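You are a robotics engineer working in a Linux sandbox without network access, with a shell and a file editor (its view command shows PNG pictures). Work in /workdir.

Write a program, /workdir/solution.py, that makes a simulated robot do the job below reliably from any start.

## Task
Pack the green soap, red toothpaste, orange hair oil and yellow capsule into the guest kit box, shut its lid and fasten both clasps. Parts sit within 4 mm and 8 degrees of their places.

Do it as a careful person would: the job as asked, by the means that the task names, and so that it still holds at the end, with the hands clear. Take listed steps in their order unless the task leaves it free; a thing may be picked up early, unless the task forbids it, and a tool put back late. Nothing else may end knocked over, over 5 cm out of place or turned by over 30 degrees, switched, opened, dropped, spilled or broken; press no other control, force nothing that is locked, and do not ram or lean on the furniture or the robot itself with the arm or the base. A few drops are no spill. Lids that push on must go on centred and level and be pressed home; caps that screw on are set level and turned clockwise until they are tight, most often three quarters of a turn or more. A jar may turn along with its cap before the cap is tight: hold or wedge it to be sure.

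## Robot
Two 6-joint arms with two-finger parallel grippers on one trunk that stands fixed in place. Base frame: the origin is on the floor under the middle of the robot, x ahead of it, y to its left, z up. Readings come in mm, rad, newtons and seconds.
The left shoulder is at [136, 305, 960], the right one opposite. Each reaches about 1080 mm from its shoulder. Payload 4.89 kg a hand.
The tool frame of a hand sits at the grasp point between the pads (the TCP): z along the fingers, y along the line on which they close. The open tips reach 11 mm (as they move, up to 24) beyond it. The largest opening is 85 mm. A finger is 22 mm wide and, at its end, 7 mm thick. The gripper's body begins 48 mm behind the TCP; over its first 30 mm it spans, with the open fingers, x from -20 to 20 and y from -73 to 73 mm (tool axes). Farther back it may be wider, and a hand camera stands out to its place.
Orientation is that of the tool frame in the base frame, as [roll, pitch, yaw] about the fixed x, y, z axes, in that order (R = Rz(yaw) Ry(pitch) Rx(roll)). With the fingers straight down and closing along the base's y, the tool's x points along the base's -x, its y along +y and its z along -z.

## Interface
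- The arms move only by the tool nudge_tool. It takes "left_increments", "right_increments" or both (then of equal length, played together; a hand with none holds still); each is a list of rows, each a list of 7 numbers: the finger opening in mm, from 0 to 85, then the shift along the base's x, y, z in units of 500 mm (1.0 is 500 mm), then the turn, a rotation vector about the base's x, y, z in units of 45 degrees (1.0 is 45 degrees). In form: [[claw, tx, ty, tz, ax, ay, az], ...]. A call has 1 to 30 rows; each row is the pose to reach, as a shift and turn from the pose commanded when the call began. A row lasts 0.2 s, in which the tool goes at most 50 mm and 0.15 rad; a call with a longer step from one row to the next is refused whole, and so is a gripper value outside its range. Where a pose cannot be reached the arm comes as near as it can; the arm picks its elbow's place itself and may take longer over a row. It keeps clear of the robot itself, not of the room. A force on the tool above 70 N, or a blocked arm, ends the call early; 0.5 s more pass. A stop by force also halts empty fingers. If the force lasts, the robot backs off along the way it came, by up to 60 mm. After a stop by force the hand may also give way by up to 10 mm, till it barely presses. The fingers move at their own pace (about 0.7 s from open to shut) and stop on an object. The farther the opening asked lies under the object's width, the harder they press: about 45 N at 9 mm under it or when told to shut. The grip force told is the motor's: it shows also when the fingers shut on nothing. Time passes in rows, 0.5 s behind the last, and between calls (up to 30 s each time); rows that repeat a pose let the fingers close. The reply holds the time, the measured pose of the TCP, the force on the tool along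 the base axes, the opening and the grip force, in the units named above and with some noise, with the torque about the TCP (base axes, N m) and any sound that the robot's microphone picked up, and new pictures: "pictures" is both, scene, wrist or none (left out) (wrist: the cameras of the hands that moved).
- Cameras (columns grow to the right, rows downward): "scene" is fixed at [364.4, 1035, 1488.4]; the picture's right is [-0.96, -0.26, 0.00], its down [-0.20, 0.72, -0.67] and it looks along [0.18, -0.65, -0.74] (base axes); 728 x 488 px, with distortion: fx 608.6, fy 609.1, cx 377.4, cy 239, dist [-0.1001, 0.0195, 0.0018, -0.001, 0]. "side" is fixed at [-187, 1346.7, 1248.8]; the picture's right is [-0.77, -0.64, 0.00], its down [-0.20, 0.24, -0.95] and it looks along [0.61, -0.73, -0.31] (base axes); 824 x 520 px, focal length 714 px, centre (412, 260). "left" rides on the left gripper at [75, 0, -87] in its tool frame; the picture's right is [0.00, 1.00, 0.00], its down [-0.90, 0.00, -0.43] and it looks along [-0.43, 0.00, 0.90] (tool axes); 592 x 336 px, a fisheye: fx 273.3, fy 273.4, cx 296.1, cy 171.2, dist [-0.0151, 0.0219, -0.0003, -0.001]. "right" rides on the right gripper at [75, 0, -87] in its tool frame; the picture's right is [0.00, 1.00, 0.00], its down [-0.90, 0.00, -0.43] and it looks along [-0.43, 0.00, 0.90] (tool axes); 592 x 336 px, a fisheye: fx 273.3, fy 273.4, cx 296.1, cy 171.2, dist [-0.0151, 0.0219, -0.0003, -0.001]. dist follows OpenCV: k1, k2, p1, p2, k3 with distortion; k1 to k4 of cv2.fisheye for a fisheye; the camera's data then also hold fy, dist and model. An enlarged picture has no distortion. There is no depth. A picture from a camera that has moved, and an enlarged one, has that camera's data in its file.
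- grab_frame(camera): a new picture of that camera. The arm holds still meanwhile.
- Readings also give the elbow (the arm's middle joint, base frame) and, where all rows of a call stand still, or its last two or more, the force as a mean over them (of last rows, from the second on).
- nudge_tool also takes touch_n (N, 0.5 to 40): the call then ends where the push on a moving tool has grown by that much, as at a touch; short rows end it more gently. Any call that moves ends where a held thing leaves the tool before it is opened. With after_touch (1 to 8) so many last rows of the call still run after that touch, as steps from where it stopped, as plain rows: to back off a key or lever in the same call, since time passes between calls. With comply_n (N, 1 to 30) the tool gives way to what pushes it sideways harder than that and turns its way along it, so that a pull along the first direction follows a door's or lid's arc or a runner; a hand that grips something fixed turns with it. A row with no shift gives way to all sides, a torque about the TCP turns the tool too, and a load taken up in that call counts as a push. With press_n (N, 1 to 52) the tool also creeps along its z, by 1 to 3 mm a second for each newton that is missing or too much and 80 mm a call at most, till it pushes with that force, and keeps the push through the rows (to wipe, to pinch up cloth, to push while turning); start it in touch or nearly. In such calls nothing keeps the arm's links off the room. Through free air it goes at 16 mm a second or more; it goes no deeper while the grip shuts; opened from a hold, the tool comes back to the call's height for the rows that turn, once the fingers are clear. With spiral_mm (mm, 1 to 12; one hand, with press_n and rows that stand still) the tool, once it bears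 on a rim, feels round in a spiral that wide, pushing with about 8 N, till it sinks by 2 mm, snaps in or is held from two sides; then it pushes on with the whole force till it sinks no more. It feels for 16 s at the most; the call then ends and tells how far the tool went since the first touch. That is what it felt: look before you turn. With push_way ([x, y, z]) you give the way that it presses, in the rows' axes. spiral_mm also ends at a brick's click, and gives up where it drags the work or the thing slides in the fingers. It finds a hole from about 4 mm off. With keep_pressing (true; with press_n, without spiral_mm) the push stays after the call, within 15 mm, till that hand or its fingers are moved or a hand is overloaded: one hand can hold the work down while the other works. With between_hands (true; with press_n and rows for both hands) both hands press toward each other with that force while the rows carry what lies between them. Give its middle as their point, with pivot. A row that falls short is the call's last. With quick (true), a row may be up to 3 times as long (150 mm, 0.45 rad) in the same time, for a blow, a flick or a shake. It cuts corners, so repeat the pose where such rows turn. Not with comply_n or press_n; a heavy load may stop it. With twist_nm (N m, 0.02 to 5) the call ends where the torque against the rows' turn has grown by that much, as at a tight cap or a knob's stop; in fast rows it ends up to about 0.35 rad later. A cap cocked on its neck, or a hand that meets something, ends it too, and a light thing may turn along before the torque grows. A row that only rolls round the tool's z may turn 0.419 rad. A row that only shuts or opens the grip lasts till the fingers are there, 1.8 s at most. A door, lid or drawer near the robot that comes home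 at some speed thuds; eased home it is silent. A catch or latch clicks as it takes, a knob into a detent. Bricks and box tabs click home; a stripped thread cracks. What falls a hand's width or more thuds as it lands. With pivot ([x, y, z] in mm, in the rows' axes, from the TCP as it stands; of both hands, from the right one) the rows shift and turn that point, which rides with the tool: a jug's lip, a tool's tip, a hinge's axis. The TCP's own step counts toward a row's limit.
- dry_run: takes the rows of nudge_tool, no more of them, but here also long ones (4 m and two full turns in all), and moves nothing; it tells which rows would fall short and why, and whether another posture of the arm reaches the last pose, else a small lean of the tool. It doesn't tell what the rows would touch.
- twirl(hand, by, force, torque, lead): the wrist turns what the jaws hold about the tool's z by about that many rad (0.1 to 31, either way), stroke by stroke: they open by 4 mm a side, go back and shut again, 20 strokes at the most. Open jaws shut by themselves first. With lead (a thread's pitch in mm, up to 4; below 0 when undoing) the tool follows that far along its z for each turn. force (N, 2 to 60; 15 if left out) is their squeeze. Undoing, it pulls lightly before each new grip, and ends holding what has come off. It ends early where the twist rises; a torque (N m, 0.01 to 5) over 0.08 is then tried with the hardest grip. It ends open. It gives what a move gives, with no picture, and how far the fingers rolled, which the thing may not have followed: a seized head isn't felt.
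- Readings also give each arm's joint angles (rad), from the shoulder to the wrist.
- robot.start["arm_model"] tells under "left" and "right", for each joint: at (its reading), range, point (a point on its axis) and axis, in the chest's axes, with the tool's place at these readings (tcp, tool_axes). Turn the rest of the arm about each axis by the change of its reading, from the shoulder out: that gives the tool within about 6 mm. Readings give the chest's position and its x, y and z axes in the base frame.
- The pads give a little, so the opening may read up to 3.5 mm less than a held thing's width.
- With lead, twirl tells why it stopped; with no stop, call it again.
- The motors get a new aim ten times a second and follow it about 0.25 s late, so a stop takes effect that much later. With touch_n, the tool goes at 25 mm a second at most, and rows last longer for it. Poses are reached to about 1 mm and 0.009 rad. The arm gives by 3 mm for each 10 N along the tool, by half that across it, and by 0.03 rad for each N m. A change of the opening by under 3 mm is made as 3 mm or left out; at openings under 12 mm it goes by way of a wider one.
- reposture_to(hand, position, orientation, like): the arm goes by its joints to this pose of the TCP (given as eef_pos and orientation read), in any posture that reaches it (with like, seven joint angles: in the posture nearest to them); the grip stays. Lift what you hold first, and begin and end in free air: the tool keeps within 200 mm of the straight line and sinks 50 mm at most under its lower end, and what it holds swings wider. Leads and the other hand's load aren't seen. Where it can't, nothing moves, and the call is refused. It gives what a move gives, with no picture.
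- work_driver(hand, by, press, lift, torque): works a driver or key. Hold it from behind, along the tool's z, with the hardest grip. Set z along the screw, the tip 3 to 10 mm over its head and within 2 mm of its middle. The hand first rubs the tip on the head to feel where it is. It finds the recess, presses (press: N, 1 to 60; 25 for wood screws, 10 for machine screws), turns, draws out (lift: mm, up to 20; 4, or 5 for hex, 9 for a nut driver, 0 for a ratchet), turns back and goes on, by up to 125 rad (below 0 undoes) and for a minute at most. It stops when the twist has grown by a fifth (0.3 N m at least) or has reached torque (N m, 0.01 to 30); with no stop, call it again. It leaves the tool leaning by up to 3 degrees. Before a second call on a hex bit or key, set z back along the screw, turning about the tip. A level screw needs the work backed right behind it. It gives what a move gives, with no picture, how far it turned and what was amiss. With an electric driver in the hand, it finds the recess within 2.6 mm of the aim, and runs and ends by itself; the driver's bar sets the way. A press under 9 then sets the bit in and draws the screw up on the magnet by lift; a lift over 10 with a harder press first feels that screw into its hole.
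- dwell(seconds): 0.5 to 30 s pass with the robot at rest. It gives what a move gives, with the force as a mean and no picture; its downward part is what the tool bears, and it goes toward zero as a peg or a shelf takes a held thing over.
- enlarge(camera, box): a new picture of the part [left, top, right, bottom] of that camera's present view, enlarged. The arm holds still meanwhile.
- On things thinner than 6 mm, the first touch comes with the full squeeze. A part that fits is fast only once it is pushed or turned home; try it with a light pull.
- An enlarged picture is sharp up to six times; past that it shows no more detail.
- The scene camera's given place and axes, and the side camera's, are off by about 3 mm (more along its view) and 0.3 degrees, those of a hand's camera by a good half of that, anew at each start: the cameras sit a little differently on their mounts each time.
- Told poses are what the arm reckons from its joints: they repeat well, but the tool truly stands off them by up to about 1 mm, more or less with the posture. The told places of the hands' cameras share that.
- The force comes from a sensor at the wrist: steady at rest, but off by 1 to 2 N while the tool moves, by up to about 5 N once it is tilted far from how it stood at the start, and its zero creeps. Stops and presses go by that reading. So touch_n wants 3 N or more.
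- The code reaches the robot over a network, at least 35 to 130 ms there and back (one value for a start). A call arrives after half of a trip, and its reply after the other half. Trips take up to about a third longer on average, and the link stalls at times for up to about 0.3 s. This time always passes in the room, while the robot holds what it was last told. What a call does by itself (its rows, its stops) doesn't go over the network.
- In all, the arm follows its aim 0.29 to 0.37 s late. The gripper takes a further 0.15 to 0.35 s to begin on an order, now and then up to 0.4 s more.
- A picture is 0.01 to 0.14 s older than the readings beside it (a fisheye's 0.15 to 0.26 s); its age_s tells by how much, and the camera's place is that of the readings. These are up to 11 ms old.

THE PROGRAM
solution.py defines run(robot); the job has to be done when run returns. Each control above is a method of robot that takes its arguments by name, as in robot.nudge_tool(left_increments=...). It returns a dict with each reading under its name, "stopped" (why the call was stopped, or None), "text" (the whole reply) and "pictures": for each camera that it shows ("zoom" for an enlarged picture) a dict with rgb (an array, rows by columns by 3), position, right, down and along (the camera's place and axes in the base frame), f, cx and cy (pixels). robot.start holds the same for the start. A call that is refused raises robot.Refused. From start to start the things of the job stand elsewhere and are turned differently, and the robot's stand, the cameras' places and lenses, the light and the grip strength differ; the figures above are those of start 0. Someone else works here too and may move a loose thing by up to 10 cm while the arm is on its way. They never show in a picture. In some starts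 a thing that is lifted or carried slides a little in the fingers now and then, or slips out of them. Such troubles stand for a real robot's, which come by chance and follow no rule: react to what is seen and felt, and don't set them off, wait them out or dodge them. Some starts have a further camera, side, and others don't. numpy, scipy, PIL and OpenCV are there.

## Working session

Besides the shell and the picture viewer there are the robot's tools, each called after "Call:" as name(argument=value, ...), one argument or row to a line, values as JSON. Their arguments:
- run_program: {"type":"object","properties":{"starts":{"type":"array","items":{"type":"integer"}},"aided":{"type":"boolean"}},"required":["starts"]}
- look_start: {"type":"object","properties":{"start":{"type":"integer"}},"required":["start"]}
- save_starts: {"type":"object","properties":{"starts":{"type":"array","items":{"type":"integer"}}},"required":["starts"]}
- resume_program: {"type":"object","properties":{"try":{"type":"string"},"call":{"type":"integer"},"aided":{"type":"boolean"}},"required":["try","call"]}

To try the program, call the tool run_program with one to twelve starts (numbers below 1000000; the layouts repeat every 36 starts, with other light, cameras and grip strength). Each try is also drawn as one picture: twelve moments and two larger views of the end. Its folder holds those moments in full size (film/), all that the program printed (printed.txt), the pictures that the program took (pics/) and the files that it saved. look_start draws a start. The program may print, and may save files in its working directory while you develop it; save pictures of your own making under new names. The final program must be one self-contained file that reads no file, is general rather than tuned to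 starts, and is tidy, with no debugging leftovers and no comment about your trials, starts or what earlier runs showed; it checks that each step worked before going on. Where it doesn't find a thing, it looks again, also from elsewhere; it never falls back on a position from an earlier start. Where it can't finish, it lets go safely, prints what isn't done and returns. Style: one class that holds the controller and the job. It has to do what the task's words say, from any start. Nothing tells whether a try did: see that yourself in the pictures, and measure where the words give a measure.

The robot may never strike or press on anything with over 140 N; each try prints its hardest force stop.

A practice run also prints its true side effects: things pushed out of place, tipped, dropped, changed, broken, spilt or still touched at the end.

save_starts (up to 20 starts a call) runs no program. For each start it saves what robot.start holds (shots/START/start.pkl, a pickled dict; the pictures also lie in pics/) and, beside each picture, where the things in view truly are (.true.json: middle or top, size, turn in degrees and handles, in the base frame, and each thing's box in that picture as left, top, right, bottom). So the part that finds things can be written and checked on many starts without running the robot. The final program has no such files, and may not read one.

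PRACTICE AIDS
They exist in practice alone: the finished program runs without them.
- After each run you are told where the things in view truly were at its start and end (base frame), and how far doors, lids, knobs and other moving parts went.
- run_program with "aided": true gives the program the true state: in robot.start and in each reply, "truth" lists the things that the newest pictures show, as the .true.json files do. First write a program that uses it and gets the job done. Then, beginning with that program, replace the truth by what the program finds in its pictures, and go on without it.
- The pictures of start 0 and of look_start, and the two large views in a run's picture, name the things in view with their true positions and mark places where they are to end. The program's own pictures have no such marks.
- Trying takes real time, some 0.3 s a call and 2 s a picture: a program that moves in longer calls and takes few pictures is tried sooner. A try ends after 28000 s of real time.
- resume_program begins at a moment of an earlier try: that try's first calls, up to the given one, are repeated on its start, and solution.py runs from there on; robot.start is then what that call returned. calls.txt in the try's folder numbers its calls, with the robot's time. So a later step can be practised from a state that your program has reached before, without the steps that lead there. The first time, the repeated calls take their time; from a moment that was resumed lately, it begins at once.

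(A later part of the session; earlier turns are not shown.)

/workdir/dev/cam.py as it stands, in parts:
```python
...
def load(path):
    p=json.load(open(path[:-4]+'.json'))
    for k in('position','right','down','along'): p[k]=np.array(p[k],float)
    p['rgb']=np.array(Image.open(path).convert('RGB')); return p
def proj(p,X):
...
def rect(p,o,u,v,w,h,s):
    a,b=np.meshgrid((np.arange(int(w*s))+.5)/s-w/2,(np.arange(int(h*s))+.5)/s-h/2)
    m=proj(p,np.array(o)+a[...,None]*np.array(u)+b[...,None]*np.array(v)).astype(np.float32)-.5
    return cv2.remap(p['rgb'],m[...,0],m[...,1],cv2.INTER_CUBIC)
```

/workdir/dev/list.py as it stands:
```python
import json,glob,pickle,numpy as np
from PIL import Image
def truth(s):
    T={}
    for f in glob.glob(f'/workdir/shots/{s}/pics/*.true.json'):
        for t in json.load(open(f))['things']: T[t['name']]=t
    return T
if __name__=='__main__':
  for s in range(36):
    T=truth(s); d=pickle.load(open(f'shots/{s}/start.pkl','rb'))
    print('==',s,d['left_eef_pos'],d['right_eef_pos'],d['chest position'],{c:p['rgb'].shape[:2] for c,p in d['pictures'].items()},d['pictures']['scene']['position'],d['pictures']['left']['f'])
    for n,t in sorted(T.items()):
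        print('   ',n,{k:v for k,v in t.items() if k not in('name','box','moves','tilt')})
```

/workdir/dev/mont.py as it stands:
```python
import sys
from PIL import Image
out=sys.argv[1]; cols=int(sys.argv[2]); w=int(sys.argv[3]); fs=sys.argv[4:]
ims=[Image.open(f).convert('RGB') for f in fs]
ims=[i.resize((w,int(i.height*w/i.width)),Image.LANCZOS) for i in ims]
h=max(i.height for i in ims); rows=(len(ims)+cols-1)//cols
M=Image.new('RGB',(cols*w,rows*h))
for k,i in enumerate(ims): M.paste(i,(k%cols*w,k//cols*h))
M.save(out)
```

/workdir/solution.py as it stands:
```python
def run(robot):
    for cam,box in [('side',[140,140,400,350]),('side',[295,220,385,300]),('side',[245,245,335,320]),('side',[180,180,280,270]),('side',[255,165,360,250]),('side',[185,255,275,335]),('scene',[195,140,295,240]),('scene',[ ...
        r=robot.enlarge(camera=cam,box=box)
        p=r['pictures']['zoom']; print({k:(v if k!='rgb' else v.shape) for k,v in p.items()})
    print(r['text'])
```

View /workdir/dev/a.png

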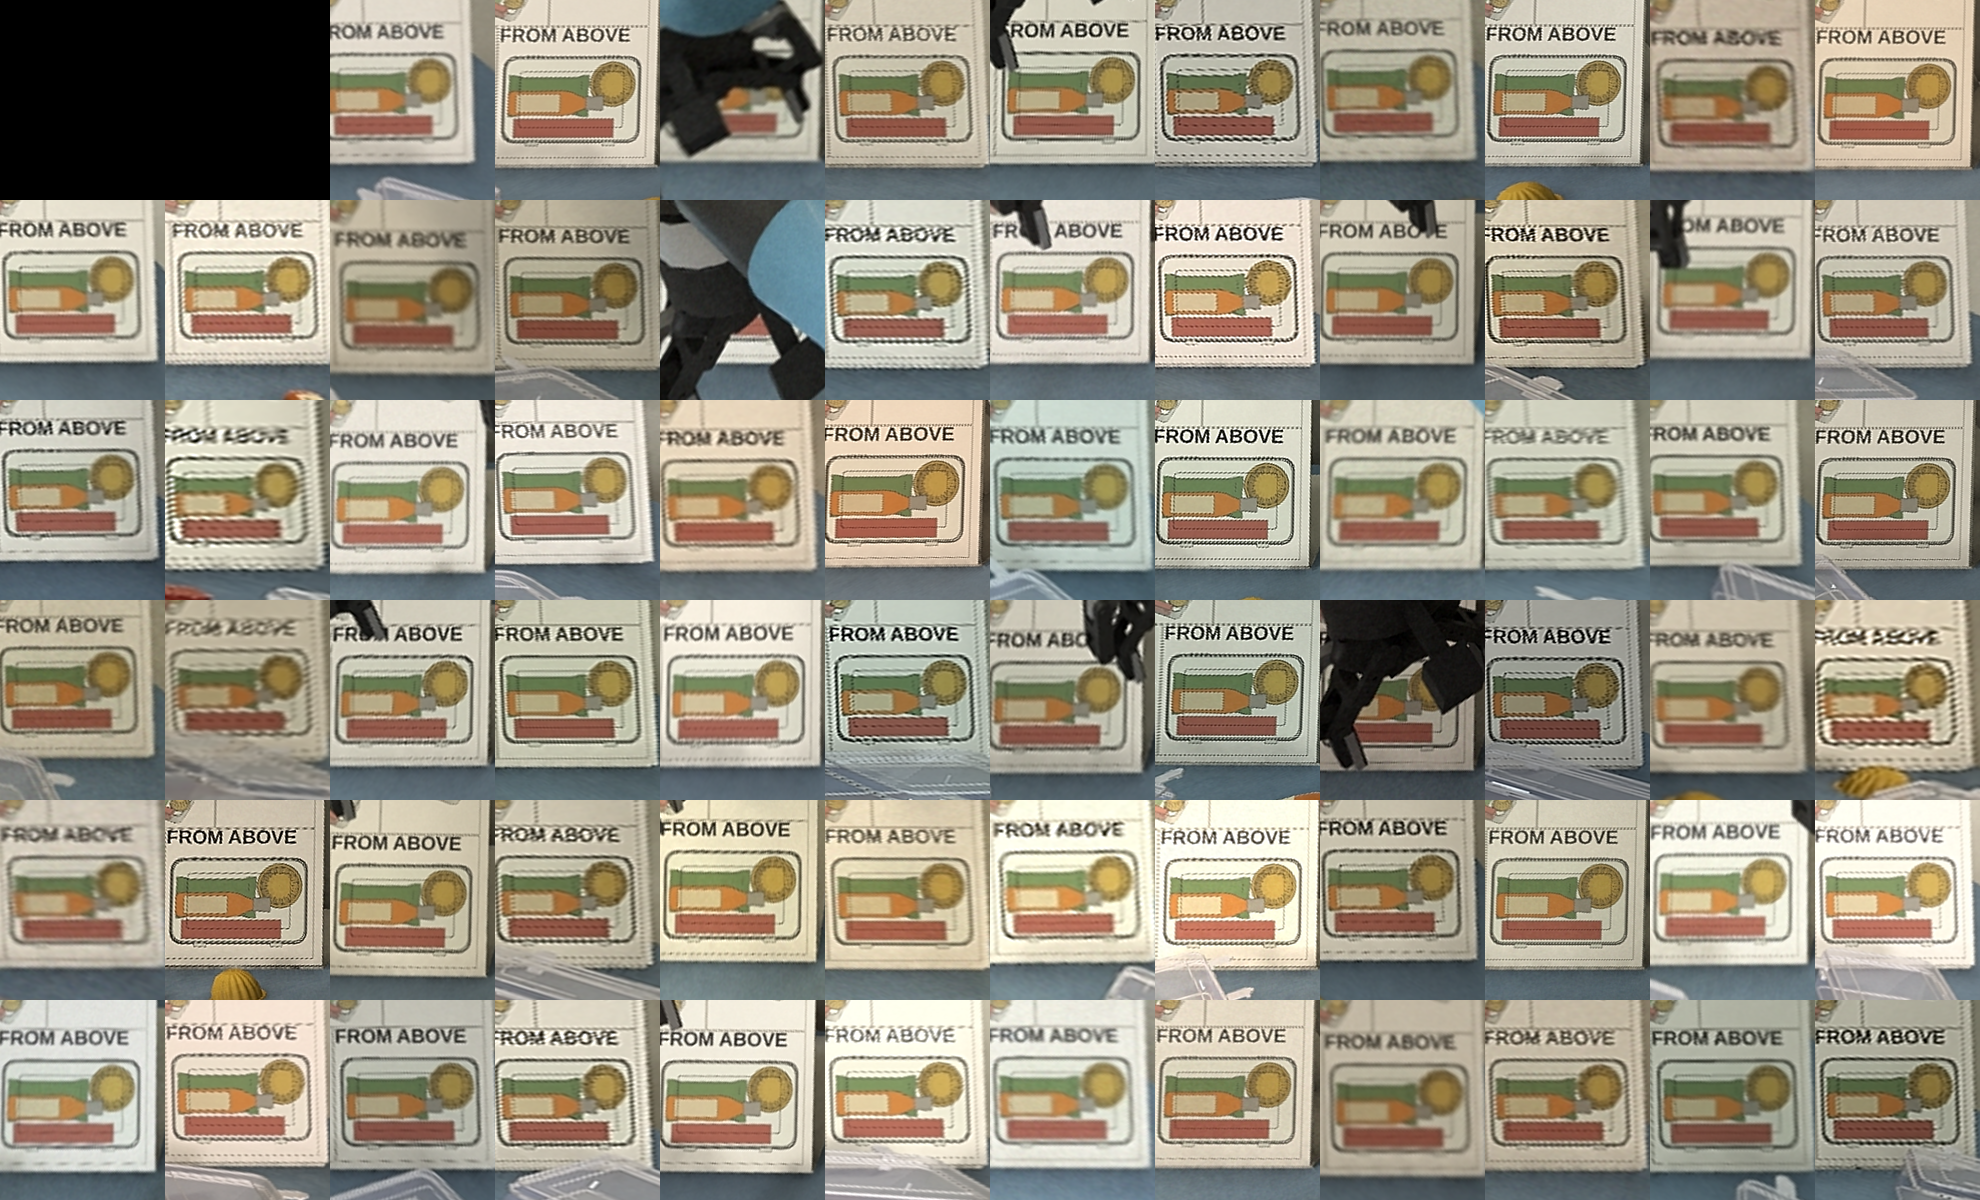

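View /workdir/runs/004_start0/film.png

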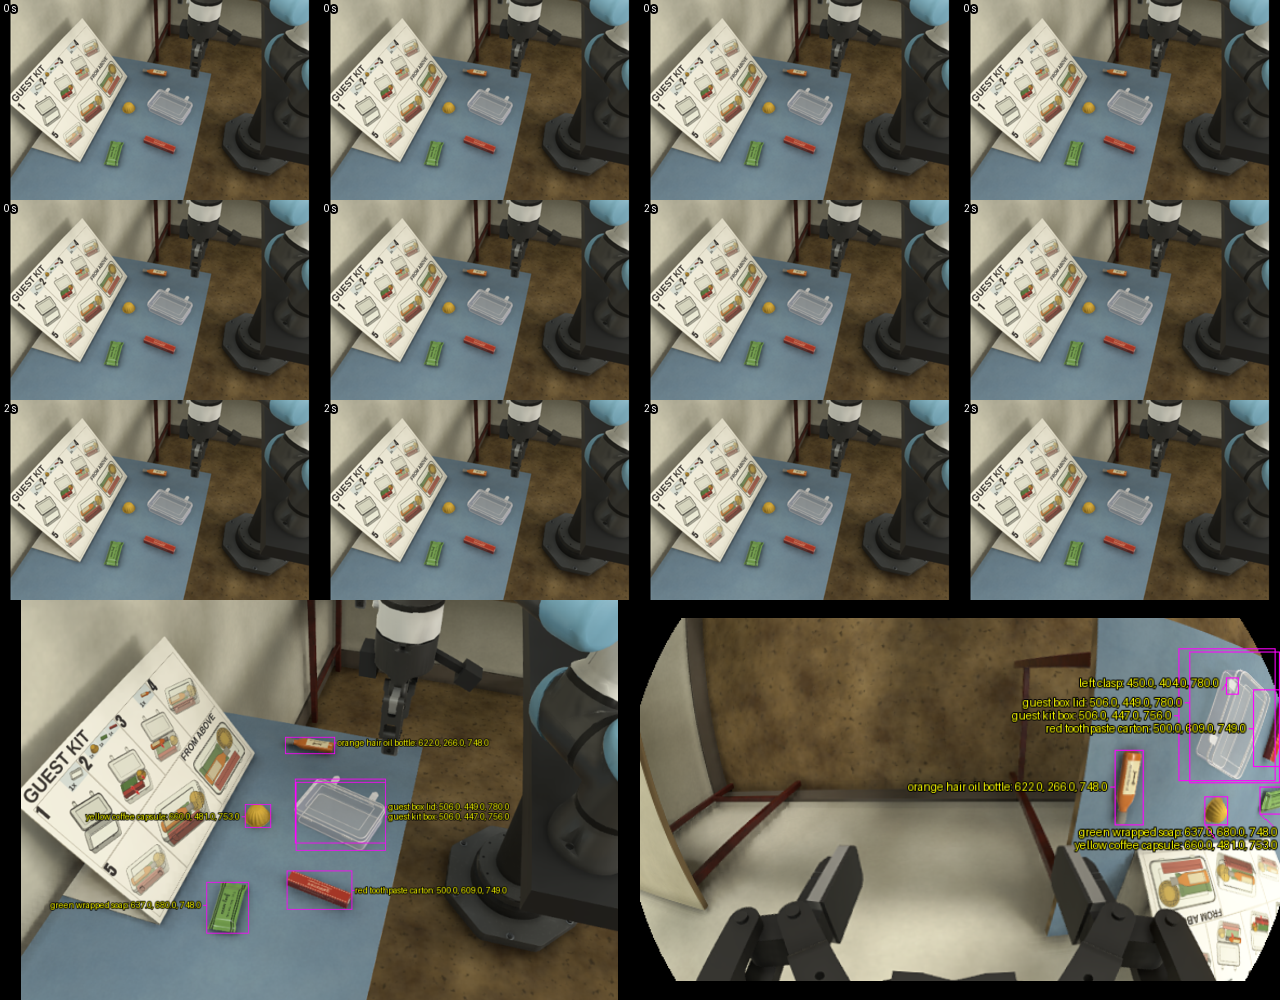

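```bash
cd /workdir; cat > dev/leaf2.py <<'E'
import sys; sys.path.insert(0,'dev')
from cam import *
from scipy.optimize import least_squares
p=load('runs/004_start0/pics/001_zoom.png'); q=load('shots/0/pics/000_scene.png')
def ax(x):
    a,t=x[3:5];u=np.array([np.cos(a),np.sin(a),0]);v=np.array([-u[1],u[0],0]);return u,-(v*np.cos(t)+np.array([0,0,np.sin(t)]))
def f(x):
    u,dn=ax(x);c=x[:3];h=x[5]/2
    C=np.array([c-210*u-h*dn,c+210*u-h*dn,c+210*u+h*dn,c-210*u+h*dn])
    return np.r_[(proj(p,C[:3])-[[118,110],[575,32],[710,367]]).ravel()*.5,(proj(q,C[1:])-[[177,44],[286,188],[170,393]]).ravel()]
r=least_squares(f,[800,550,870,-1.57,1.08,297]);print(r.x,np.degrees(r.x[3:5]),r.fun)
u,dn=ax(r.x); c=r.x[:3]+u*130+dn*78
A=rect(load('runs/004_start0/pics/002_zoom.png'),c,u,dn,160,115,10)
for i in range(0,1600,100): cv2.line(A,(i,0),(i,12),(0,0,255)); 
Image.fromarray(A).save('dev/a.png')
E
python3 dev/leaf2.py
```

```text
[816.46508241 517.67955834 869.79600742  -1.59036055   1.04324826
 305.71239287] [-91.12094765  59.77372229] [ 1.59931919 -1.4884564   1.49774264 -1.38692499  2.51637465 -1.12341335
 -2.299734    3.65667812 -1.42948627  2.10263128 -0.67778247 -0.05064136]
```

View /workdir/dev/a.png

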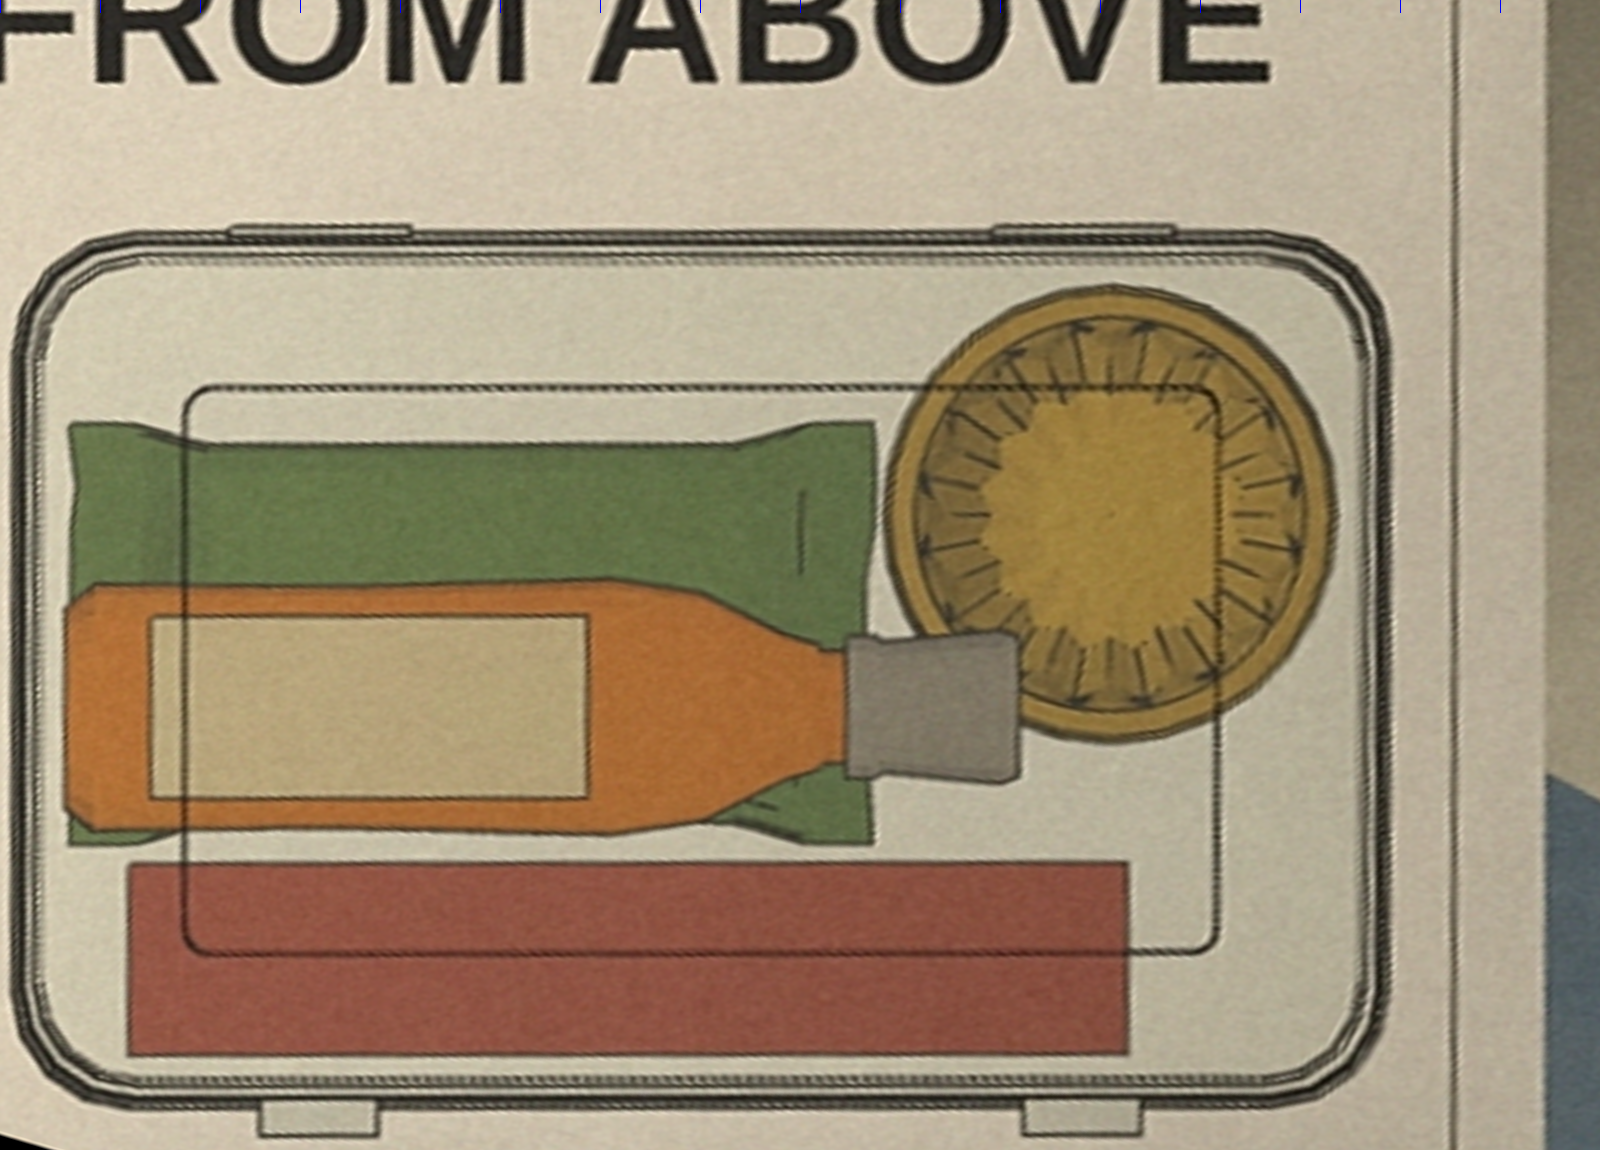

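```bash
cd /workdir
cat > dev/lib.py <<'E'
import numpy as np, cv2
from scipy.spatial.transform import Rotation as Rot
np.set_printoptions(precision=2,suppress=True,linewidth=200)
DOWN=np.diag([-1.,1,-1])
def rv(v): return Rot.from_rotvec(v).as_matrix()
def rz(d): return rv([0,0,np.radians(d)])
def rx(d): return rv([np.radians(d),0,0])
def ry(d): return rv([0,np.radians(d),0])
def proj(p,X):
    X=np.asarray(X,float); d=X-p['position']
    x,y,z=d@p['right'],d@p['down'],d@p['along']
    m=p.get('model'); fy=p.get('fy',p['f'])
    if m=='fisheye':
        r=np.hypot(x,y)+1e-9; t=np.arctan2(r,z); k=p['dist']
        td=t*(1+k[0]*t**2+k[1]*t**4+k[2]*t**6+k[3]*t**8); a,b=td*x/r,td*y/r
    else:
        a,b=x/z,y/z
        if m=='radial':
            k1,k2,p1,p2,k3=p['dist']; r2=a*a+b*b; s=1+k1*r2+k2*r2**2+k3*r2**3
            a,b=a*s+2*p1*a*b+p2*(r2+2*a*a), b*s+p1*(r2+2*b*b)+2*p2*a*b
    return np.stack([p['f']*a+p['cx'],fy*b+p['cy']],-1)
class X:
    def __init__(s,robot,hand):
        s.r=robot; s.last=robot.start; s.h=hand; s.grip=85; s.T={}; s.cams=dict(robot.start.get('pictures') or {}); s.take(robot.start)
    def take(s,r):
        for t in r.get('truth') or []: s.T[t['name']]=t
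        if s.h+'_eef_pos' in r: s.last=r
        return r
    def setbox(s,c=None,yaw=None):
        b=s.T.get('guest kit box'); s.B=rz(b['yaw'] if yaw is None else yaw); s.O=np.array([*(c or b['centre'])[:2],740.])+s.B@[0,1.5,0]
    def pose(s): return np.array(s.last[s.h+'_eef_pos']),Rot.from_euler('xyz',s.last[s.h+'_orientation']).as_matrix()
    def path(s,wps,step=40,turn=.14,hold=0,**kw):
        p0,R0=s.pose(); rows=[]; p,R=p0,R0
        for q,Q,g in wps:
            q=np.array(q,float); w=Rot.from_matrix(Q@R.T).as_rotvec()
            if g is not None: s.grip=g
            n=max(1,int(np.ceil(max(np.linalg.norm(q-p)/step,np.linalg.norm(w)/turn))))
            rows+=[(p+(q-p)*i/n,rv(w*i/n)@R,s.grip) for i in range(1,n+1)]; p,R=q,Q
        rows+=rows[-1:]*hold
        for i in range(0,len(rows),30):
            ch=rows[i:i+30]
            r=s.take(s.r.nudge_tool(**{s.h+'_increments':[[float(g),*map(float,(q-p0)/500),*map(float,Rot.from_matrix(Q@R0.T).as_rotvec()/(np.pi/4))] for q,Q,g in ch]},**kw))
            p0,R0=ch[-1][:2]
            if r['stopped']: break
        return r
    def bp(s,wps,tag='',**kw):
        r=s.path([(s.O+s.B@np.array(q,float),s.B@Q,g) for q,Q,g in wps],**kw); s.say(tag); return r
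    def say(s,tag=''):
        r=s.last;p,R=s.pose()
        extra=[l for l in r['text'].split('\n') if not l.startswith(('left_','right_','chest','time','pictures'))]
        print(tag,'t',r['time'],'p',s.B.T@(p-s.O),'F',s.B.T@r[s.h+'_ft_force'],'w',r[s.h+'_width'],r[s.h+'_finger_force'],r['stopped'],extra)
    def zoom(s,cam,q,mm):
        if cam in('left','right') or cam not in s.cams: s.cams[cam]=s.take(s.r.grab_frame(camera=cam))['pictures'][cam]
        p=s.cams[cam]; P=s.O+s.B@np.array(q,float); u,v=proj(p,P); k=p['f']*mm/np.linalg.norm(P-p['position']); H,W=p['rgb'].shape[:2]
        try: return s.take(s.r.enlarge(camera=cam,box=[int(max(0,u-k*1.4)),int(max(0,v-k)),int(min(W,u+k*1.4)),int(min(H,v+k))]))
        except s.r.Refused as e: print('refused',e)
    def tr(s):
        print('   truth:','; '.join(f"{n.split()[0]+n.split()[-1]} {s.B.T@(np.array(t['centre'])-s.O)} {t.get('now',t.get('yaw'))} {t.get('tilt','')}" for n,t in s.T.items() if n!='leaflet' and np.linalg.norm(np.array(t['centre'])-s.O)<140))
E
cat > dev/e1.py <<'E'
def run(robot):
    x=X(robot,'left'); x.setbox()
    R=DOWN
    x.bp([((0,0,200),R,85)]); x.zoom('left',(0,0,40),90)
    x.bp([((30,0,110),R,85)]); x.zoom('left',(0,0,40),90)
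    x.zoom('scene',(30,0,190),130); x.zoom('side',(30,0,230),170)
    R=rz(90)@DOWN
    x.bp([((0,0,110),R,85)]); x.zoom('left',(0,0,40),70)
    x.zoom('scene',(0,0,160),70)
    for g in (45,22,0):
        x.bp([((0,0,110),R,g)],hold=4); x.zoom('scene',(0,0,160),70)
    x.zoom('left',(42,-55,38),20)
    x.bp([((100,0,110),R,0),((100,0,35),R,0)])
    x.bp([((80,0,35),R,0)],step=2,touch_n=3); x.zoom('side',(0,0,30),70); x.tr()
    x.bp([((100,0,35),R,0),((100,0,110),R,0)])
    print(x.last['text'])
E
cat dev/lib.py dev/e1.py > solution.py
```

```text
(no output)
```

Call:
run_program(
  starts=[0],
  aided=true,
)

```text
start 0: the program ran to its end; ended at 19 s after 24 calls; force stops 0; side effects: none; picture: runs/005_start0/film.png
truly, at the start (base frame, mm): guest kit box middle [506.0, 447.0, 756.0], turned -15.0 degrees; red toothpaste carton middle [500.0, 609.0, 749.0], turned -9.0 degrees; green wrapped soap middle [637.0, 680.0, 748.0], turned -82.0 degrees; yellow coffee capsule middle [660.0, 481.0, 753.0], turned -38.0 degrees; orange hair oil bottle middle [622.0, 266.0, 748.0], turned 3.0 degrees; left clasp middle [450.0, 404.0, 780.0], turned to 95.0 degrees (shut 0.0, open 95.0); guest box lid middle [506.0, 449.0, 780.0], turned to -0.0 degrees (shut 0.0, open 170.0)
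truly, at the end (base frame, mm): guest kit box middle [499.0, 449.0, 756.0], turned -15.0 degrees; red toothpaste carton middle [500.0, 609.0, 749.0], turned -9.0 degrees; green wrapped soap middle [637.0, 680.0, 748.0], turned -82.0 degrees; yellow coffee capsule middle [660.0, 481.0, 753.0], turned -38.0 degrees; orange hair oil bottle middle [622.0, 266.0, 748.0], turned 3.0 degrees; right clasp middle [524.0, 383.0, 780.0], turned to 95.0 degrees (shut 0.0, open 95.0); guest box lid middle [499.0, 451.0, 780.0], turned to -0.0 degrees (shut 0.0, open 170.0); left clasp middle [443.0, 405.0, 780.0], turned to 95.0 degrees (shut 0.0, open 95.0); leaflet middle [827.0, 528.0, 873.0], turned -91.0 degrees
truly, parts that move: left clasp turns from 0 (shut) to 95 (open) degrees: 95 at the start, 95 to 95 on the way, 95 at the end; guest box lid turns from 0 (shut) to 170 (open) degrees: -0 at the start, -0 to -0 on the way, -0 at the end; right clasp turns from 0 (shut) to 95 (open) degrees: 95 at the start, 95 to 95 on the way, 95 at the end
 t 1.6 p [  0.03  -0.46 200.1 ] F [0.  0.  0.5] w 85.3 0.1 None ["left joints allow a turn about the tool's z of: [2.269, -3.665]"]
 t 3.2 p [ 29.9    0.51 110.8 ] F [ 0.39 -0.31  0.9 ] w 85.3 0.0 None ["left joints allow a turn about the tool's z of: [2.443, -3.665]"]
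 t 6.8 p [  0.09   0.08 109.6 ] F [0.29 0.08 0.2 ] w 85.3 0.0 None ["left joints allow a turn about the tool's z of: [4.014, -2.094]"]
 t 9.0 p [  0.15  -0.11 109.5 ] F [0.14 0.24 0.4 ] w 45.2 0.0 None ["left joints allow a turn about the tool's z of: [3.84, -2.094]"]
 t 10.9 p [ -0.05  -0.17 110.5 ] F [-0.05  0.19  0.  ] w 22.4 0.1 None ["left joints allow a turn about the tool's z of: [3.84, -2.094]"]
 t 12.8 p [  0.17  -0.21 109.4 ] F [ 0.12 -0.07  0.6 ] w 0.0 32.4 None ["left joints allow a turn about the tool's z of: [4.014, -2.094]"]
 t 14.8 p [99.69  0.47 35.8 ] F [ 0.42 -0.41  0.8 ] w 0.0 33.0 None ["left joints allow a turn about the tool's z of: [4.014, -1.92]"]
 t 17.6 p [80.24  0.02 34.7 ] F [-0.12 -0.34  0.  ] w 0.0 32.9 None ["left joints allow a turn about the tool's z of: [4.014, -1.92]"]
   truth: guestbox [-7.28 -1.38 16.  ] -15.0 0; leftclasp [-49.98 -58.37  40.  ] 95.0 ; guestlid [-7.8   0.55 40.  ] -0.0 ; rightclasp [ 33.95 -58.66  40.  ] 95.0 
 t 19.3 p [ 99.68  -0.26 110.2 ] F [ 0.07  0.12 -0.2 ] w 0.0 32.6 None ["left joints allow a turn about the tool's z of: [4.014, -1.92]"]
time: 19.3
left_eef_pos: [602.6, 422.4, 850.2]
left_orientation: [-3.136, -0.003, -1.825]
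left_ft_force: [0.1, 0.1, -0.2]
left_moment: [-0.01, 0.02, -0.03]
left_width: 0.0
left_finger_force: 32.6
left_joint angles: [-0.257, 0.337, 0.0, 1.991, 2.33, 1.566, 1.059]
left_elbow: [197.1, 449.1, 1361.1]
right_eef_pos: [559.5, 35.4, 994.3]
right_orientation: [3.142, 0.002, -3.14]
right_ft_force: [-0.6, 0.1, 0.6]
right_moment: [-0.01, -0.08, 0.0]
right_width: 85.3
right_finger_force: 0.2
right_joint angles: [0.539, 0.45, 0.0, 1.395, 1.847, 1.571, 0.538]
right_elbow: [214.9, -319.0, 1343.0]
left joints allow a turn about the tool's z of: [4.014, -1.92]
chest position: [-0.3, -0.1, 960.0]
chest axes: [[1.0, 0.0, 0.0001], [0.0, 1.0, 0.0], [-0.0001, 0.0, 1.0]]
```

```bash
cd /workdir; python3 dev/mont.py dev/a.png 3 660 runs/005_start0/pics/*zoom*.png; ls runs/005_start0/pics/*zoom*.png; cat runs/005_start0/pics/003_zoom.json; cat runs/005_start0/pics/002_left.json
```

```text
runs/005_start0/pics/003_zoom.png
runs/005_start0/pics/006_zoom.png
runs/005_start0/pics/007_zoom.png
runs/005_start0/pics/008_zoom.png
runs/005_start0/pics/012_zoom.png
runs/005_start0/pics/013_zoom.png
runs/005_start0/pics/015_zoom.png
runs/005_start0/pics/017_zoom.png
runs/005_start0/pics/020_zoom.png
runs/005_start0/pics/022_zoom.png
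runs/005_start0/pics/025_zoom.png
{"position": [432.3, 467.2, 1027.3], "right": [0.2569, 0.9664, -0.0006], "down": [0.8724, -0.2315, 0.4306], "along": [0.416, -0.1112, -0.9026], "f": 505.9, "cx": 293.4, "cy": 390.3, "age_s": 0.193}{"position": [432.5, 467.2, 1027.2], "right": [0.257, 0.9664, -0.0008], "down": [0.8728, -0.2317, 0.4296], "along": [0.415, -0.1112, -0.903], "f": 273.3, "cx": 296.1, "cy": 171.2, "fy": 273.4, "dist": [-0.0151, 0.0219, -0.0003, -0.001], "model": "fisheye", "age_s": 0.216}
```

View /workdir/dev/a.png

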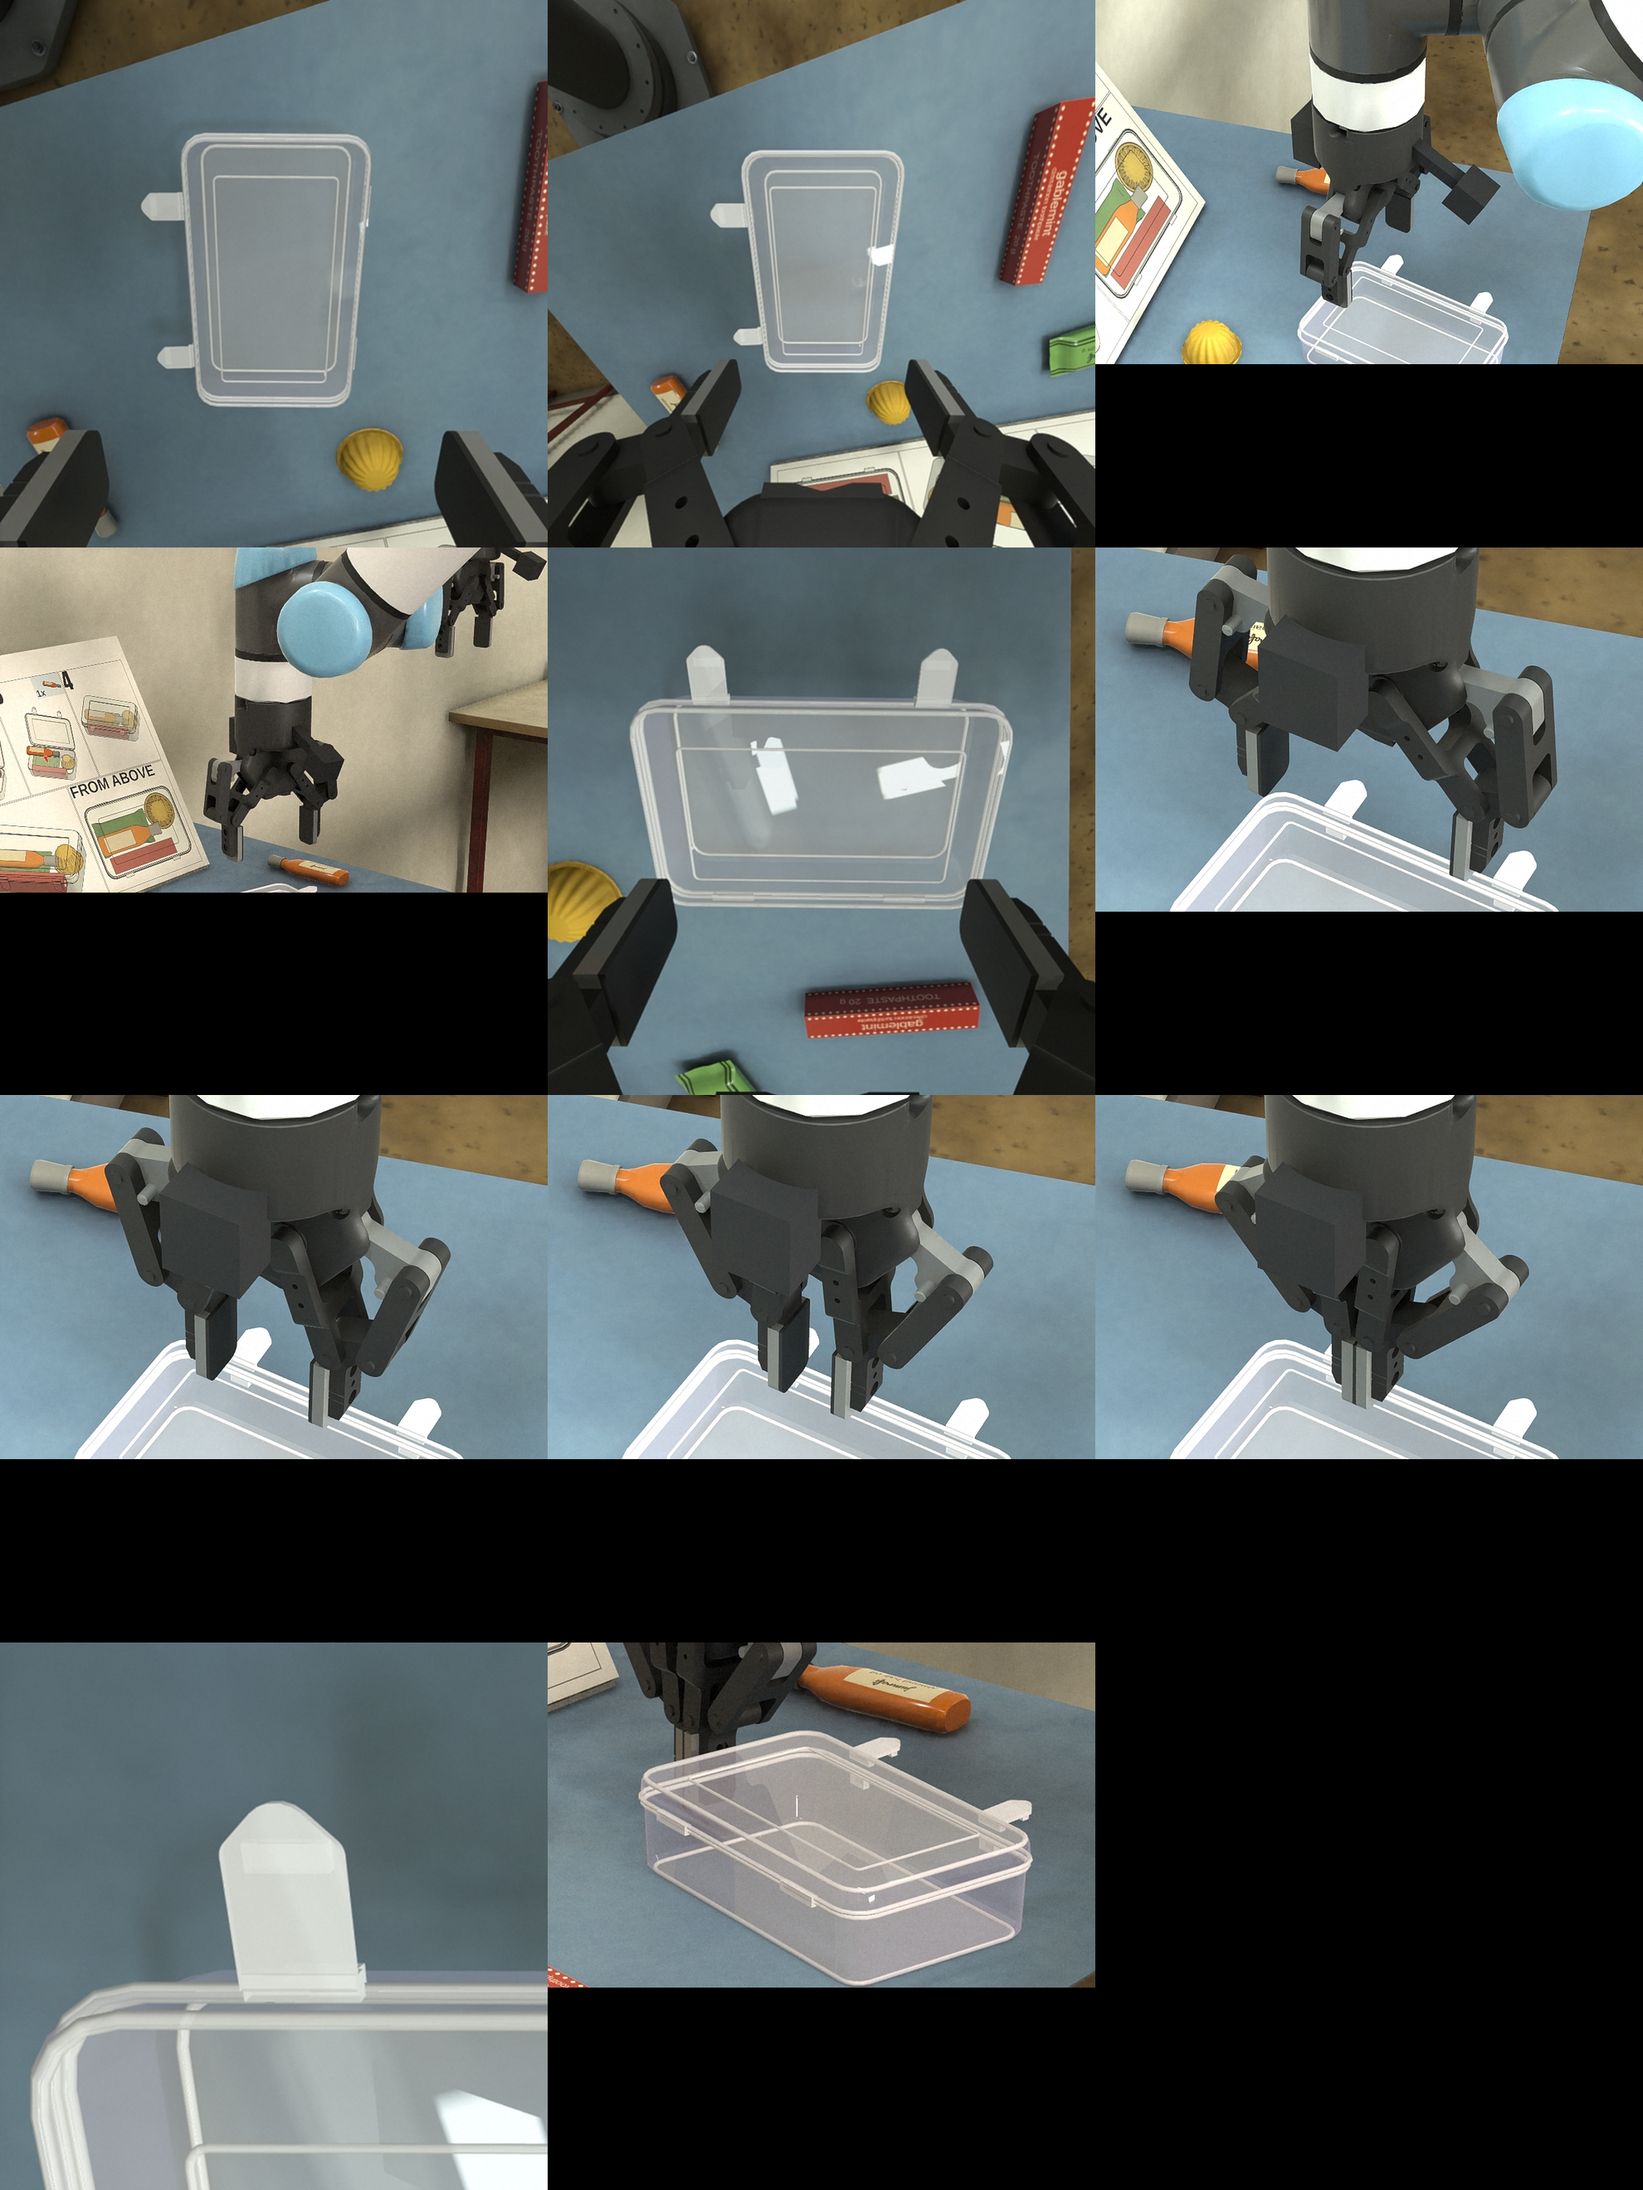

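```bash
cd /workdir; cat > dev/e2.py <<'E'
H=np.array([0,47.5,32.])
def lid(p,a): return H+rx(-a)@(np.array(p,float)-H)
def run(robot):
    x=X(robot,'left'); x.setbox()
    R=rz(90)@DOWN
    c=(42,-62,39)
    def at(a,t): 
        Q=rx(-t)@R
        return lid(c,a)-Q[:,2]*19,Q
    x.bp([((42,-62,130),R,30)],hold=2); x.bp([(*at(0,0),30)],step=15)
    x.bp([(*at(0,0),11)],'grip',hold=4); x.zoom('side',(0,0,50),80); x.tr()
    x.bp([(*at(a,0),None) for a in range(3,46,3)],'45'); x.zoom('side',(0,0,50),80); x.tr()
    x.bp([(*at(45,0),30)],'rel',hold=6); x.zoom('side',(0,0,50),80); x.tr()
    x.bp([((42,-62,170),R,0)],hold=2);x.zoom('side',(0,0,50),80); x.tr()
E
cat dev/lib.py dev/e2.py > solution.py
```

```text
(no output)
```

Call:
run_program(
  starts=[3],
  aided=true,
)

```text
start 3: the program ran to its end; ended at 14 s after 10 calls; force stops 0; side effects: none; picture: runs/006_start3/film.png
truly, at the start (base frame, mm): guest kit box middle [626.0, 99.0, 756.0], turned -33.0 degrees; red toothpaste carton middle [773.0, 254.0, 749.0], turned -99.0 degrees; green wrapped soap middle [939.0, 193.0, 748.0], turned -15.0 degrees; yellow coffee capsule middle [807.0, 9.0, 753.0], turned 3.0 degrees; orange hair oil bottle middle [554.0, -128.0, 748.0], turned 149.0 degrees; guest box lid middle [626.0, 100.0, 780.0], turned to -0.0 degrees (shut 0.0, open 170.0); leaflet middle [889.0, -132.0, 873.0], turned -135.0 degrees
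truly, at the end (base frame, mm): guest kit box middle [623.0, 93.0, 756.0], turned -33.0 degrees; red toothpaste carton middle [773.0, 254.0, 749.0], turned -99.0 degrees; green wrapped soap middle [939.0, 193.0, 748.0], turned -15.0 degrees; yellow coffee capsule middle [807.0, 9.0, 753.0], turned 3.0 degrees; orange hair oil bottle middle [554.0, -128.0, 748.0], turned 149.0 degrees; right clasp middle [650.0, 59.0, 854.0], turned to 41.5 degrees (shut 0.0, open 95.0); left clasp middle [584.0, 110.0, 862.0], turned to 95.0 degrees (shut 0.0, open 95.0); guest box lid middle [638.0, 116.0, 814.0], turned to 53.9 degrees (shut 0.0, open 170.0); leaflet middle [889.0, -132.0, 873.0], turned -135.0 degrees
truly, parts that move: guest box lid turns from 0 (shut) to 170 (open) degrees: -0 at the start, -0 to 53.9 on the way, 53.9 at the end; right clasp turns from 0 (shut) to 95 (open) degrees: 95 at the start, 41.5 to 95 on the way, 41.5 at the end; left clasp turns from 0 (shut) to 95 (open) degrees: 95 at the start, 95 to 95 on the way, 95 at the end
 t 3.1 p [ 41.85 -62.08 130.  ] F [ 0.05 -0.08  0.6 ] w 30.4 0.0 None ["left joints allow a turn about the tool's z of: [4.363, -1.571]"]
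 t 4.8 p [ 42.26 -62.17  57.8 ] F [-0.56 -0.24  0.5 ] w 30.4 0.1 None ["left joints allow a turn about the tool's z of: [4.363, -1.571]"]
grip t 6.5 p [ 41.74 -61.91  58.  ] F [-0.36  0.    0.  ] w 12.8 16.6 None ["left joints allow a turn about the tool's z of: [4.363, -1.571]"]
   truth: guestbox [-0.  -1.5 16. ] -33.0 0; guestlid [-0.25  0.72 40.  ] 0.0 ; rightclasp [ 41.48 -58.03  40.  ] 95.0 ; leftclasp [-41.74 -58.41  40.  ] 95.0 
45 t 10.2 p [ 42.04 -25.11 133.5 ] F [ 0.08 -0.67 -0.6 ] w 12.8 17.0 None ["left joints allow a turn about the tool's z of: [4.363, -1.571]"]
   truth: guestbox [ 0.75 -8.17 16.  ] -33.0 0; guestlid [ 0.81 19.29 75.  ] 53.9 ; rightclasp [ 42.75 -21.43 115.  ] 41.5 ; leftclasp [-41.22 -15.15 122.  ] 95.0 
rel t 12.3 p [ 42.04 -25.11 133.6 ] F [ 0.02 -0.58 -0.1 ] w 30.0 0.1 None ["left joints allow a turn about the tool's z of: [4.363, -1.571]"]
   truth: guestbox [ 0.75 -8.17 16.  ] -33.0 0; guestlid [ 0.81 19.29 74.  ] 53.9 ; rightclasp [ 41.91 -21.98 114.  ] 41.5 ; leftclasp [-41.22 -15.15 122.  ] 95.0 
 t 13.8 p [ 42.18 -61.86 170.1 ] F [ 0.11 -0.17 -0.3 ] w 0.0 34.5 None ["left joints allow a turn about the tool's z of: [4.363, -1.571]"]
   truth: guestbox [ 0.75 -8.17 16.  ] -33.0 0; guestlid [ 0.81 19.29 74.  ] 53.9 ; rightclasp [ 41.91 -21.98 114.  ] 41.5 ; leftclasp [-41.22 -15.15 122.  ] 95.0
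```

```bash
cd /workdir; cat > dev/z.sh <<'E'
#!/bin/bash
# z.sh cols width [run dir]
d=${3:-$(ls -d /workdir/runs/* | tail -1)}
python3 /workdir/dev/mont.py /workdir/dev/a.png $1 $2 $d/pics/*zoom*.png
E
chmod +x dev/z.sh; dev/z.sh 2 640
```

```text
(no output)
```

View /workdir/dev/a.png

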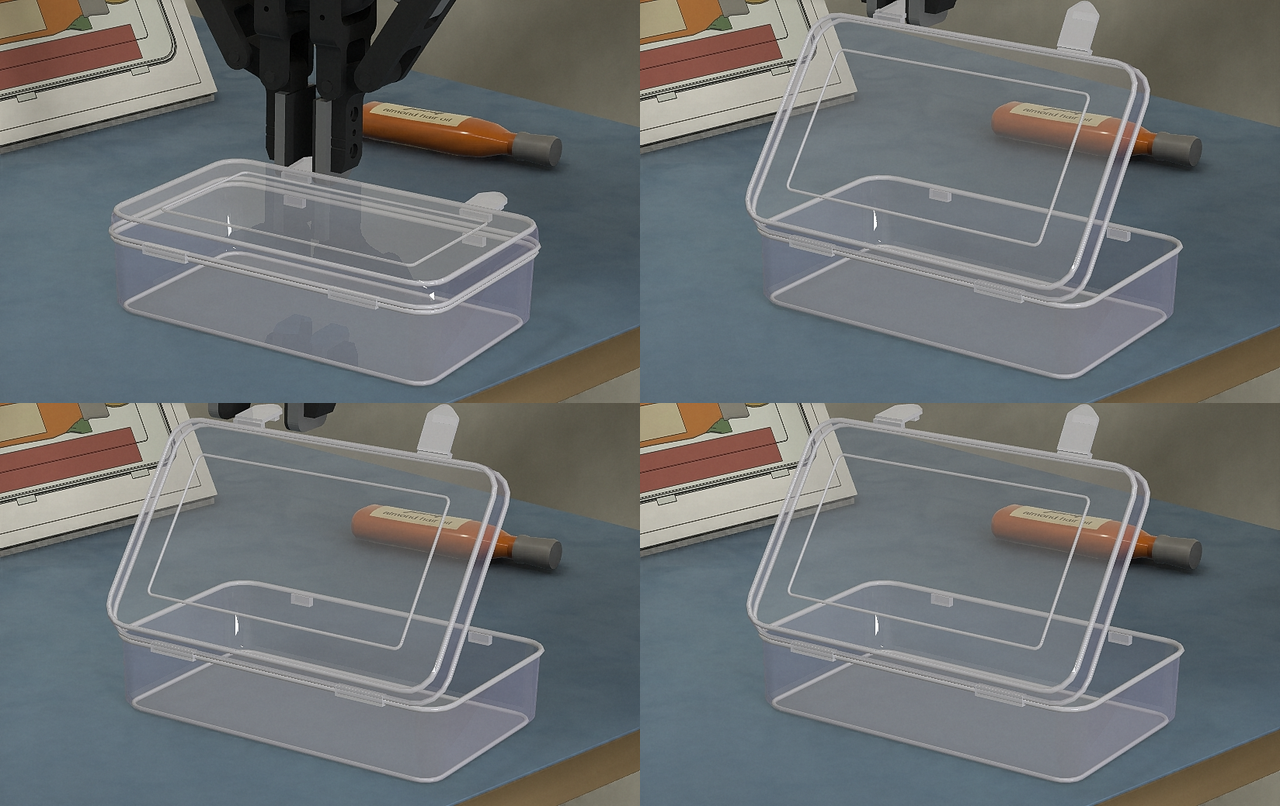

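```bash
cd /workdir; sed -i "s/('left_','right_','chest'/('left','right','chest'/" dev/lib.py; cat > dev/e3.py <<'E'
def run(robot):
    x=X(robot,'left'); x.setbox()
    R=DOWN
    x.bp([((0,0,130),R,0)],hold=2); x.bp([((0,0,72),R,0)]); x.bp([((0,0,55),R,0)],'lidtouch',step=1,touch_n=3)
    x.bp([((0,0,80),R,0),((42,-59.5,80),R,0)])
    for z in (60,54,48,40):
        x.bp([((42,-59.5,z),R,0)],'wipe',step=1.5,hold=2); x.zoom('side',(20,-50,35),40); x.tr()
    x.bp([((42,-52,40),R,0)],'push',step=1.5,hold=2); x.zoom('side',(20,-50,35),40); x.tr()
    x.bp([((42,-70,40),R,0),((42,-70,100),R,0)]); x.zoom('side',(20,-50,35),40); x.tr()
E
cat dev/lib.py dev/e3.py > solution.py
```

```text
(no output)
```

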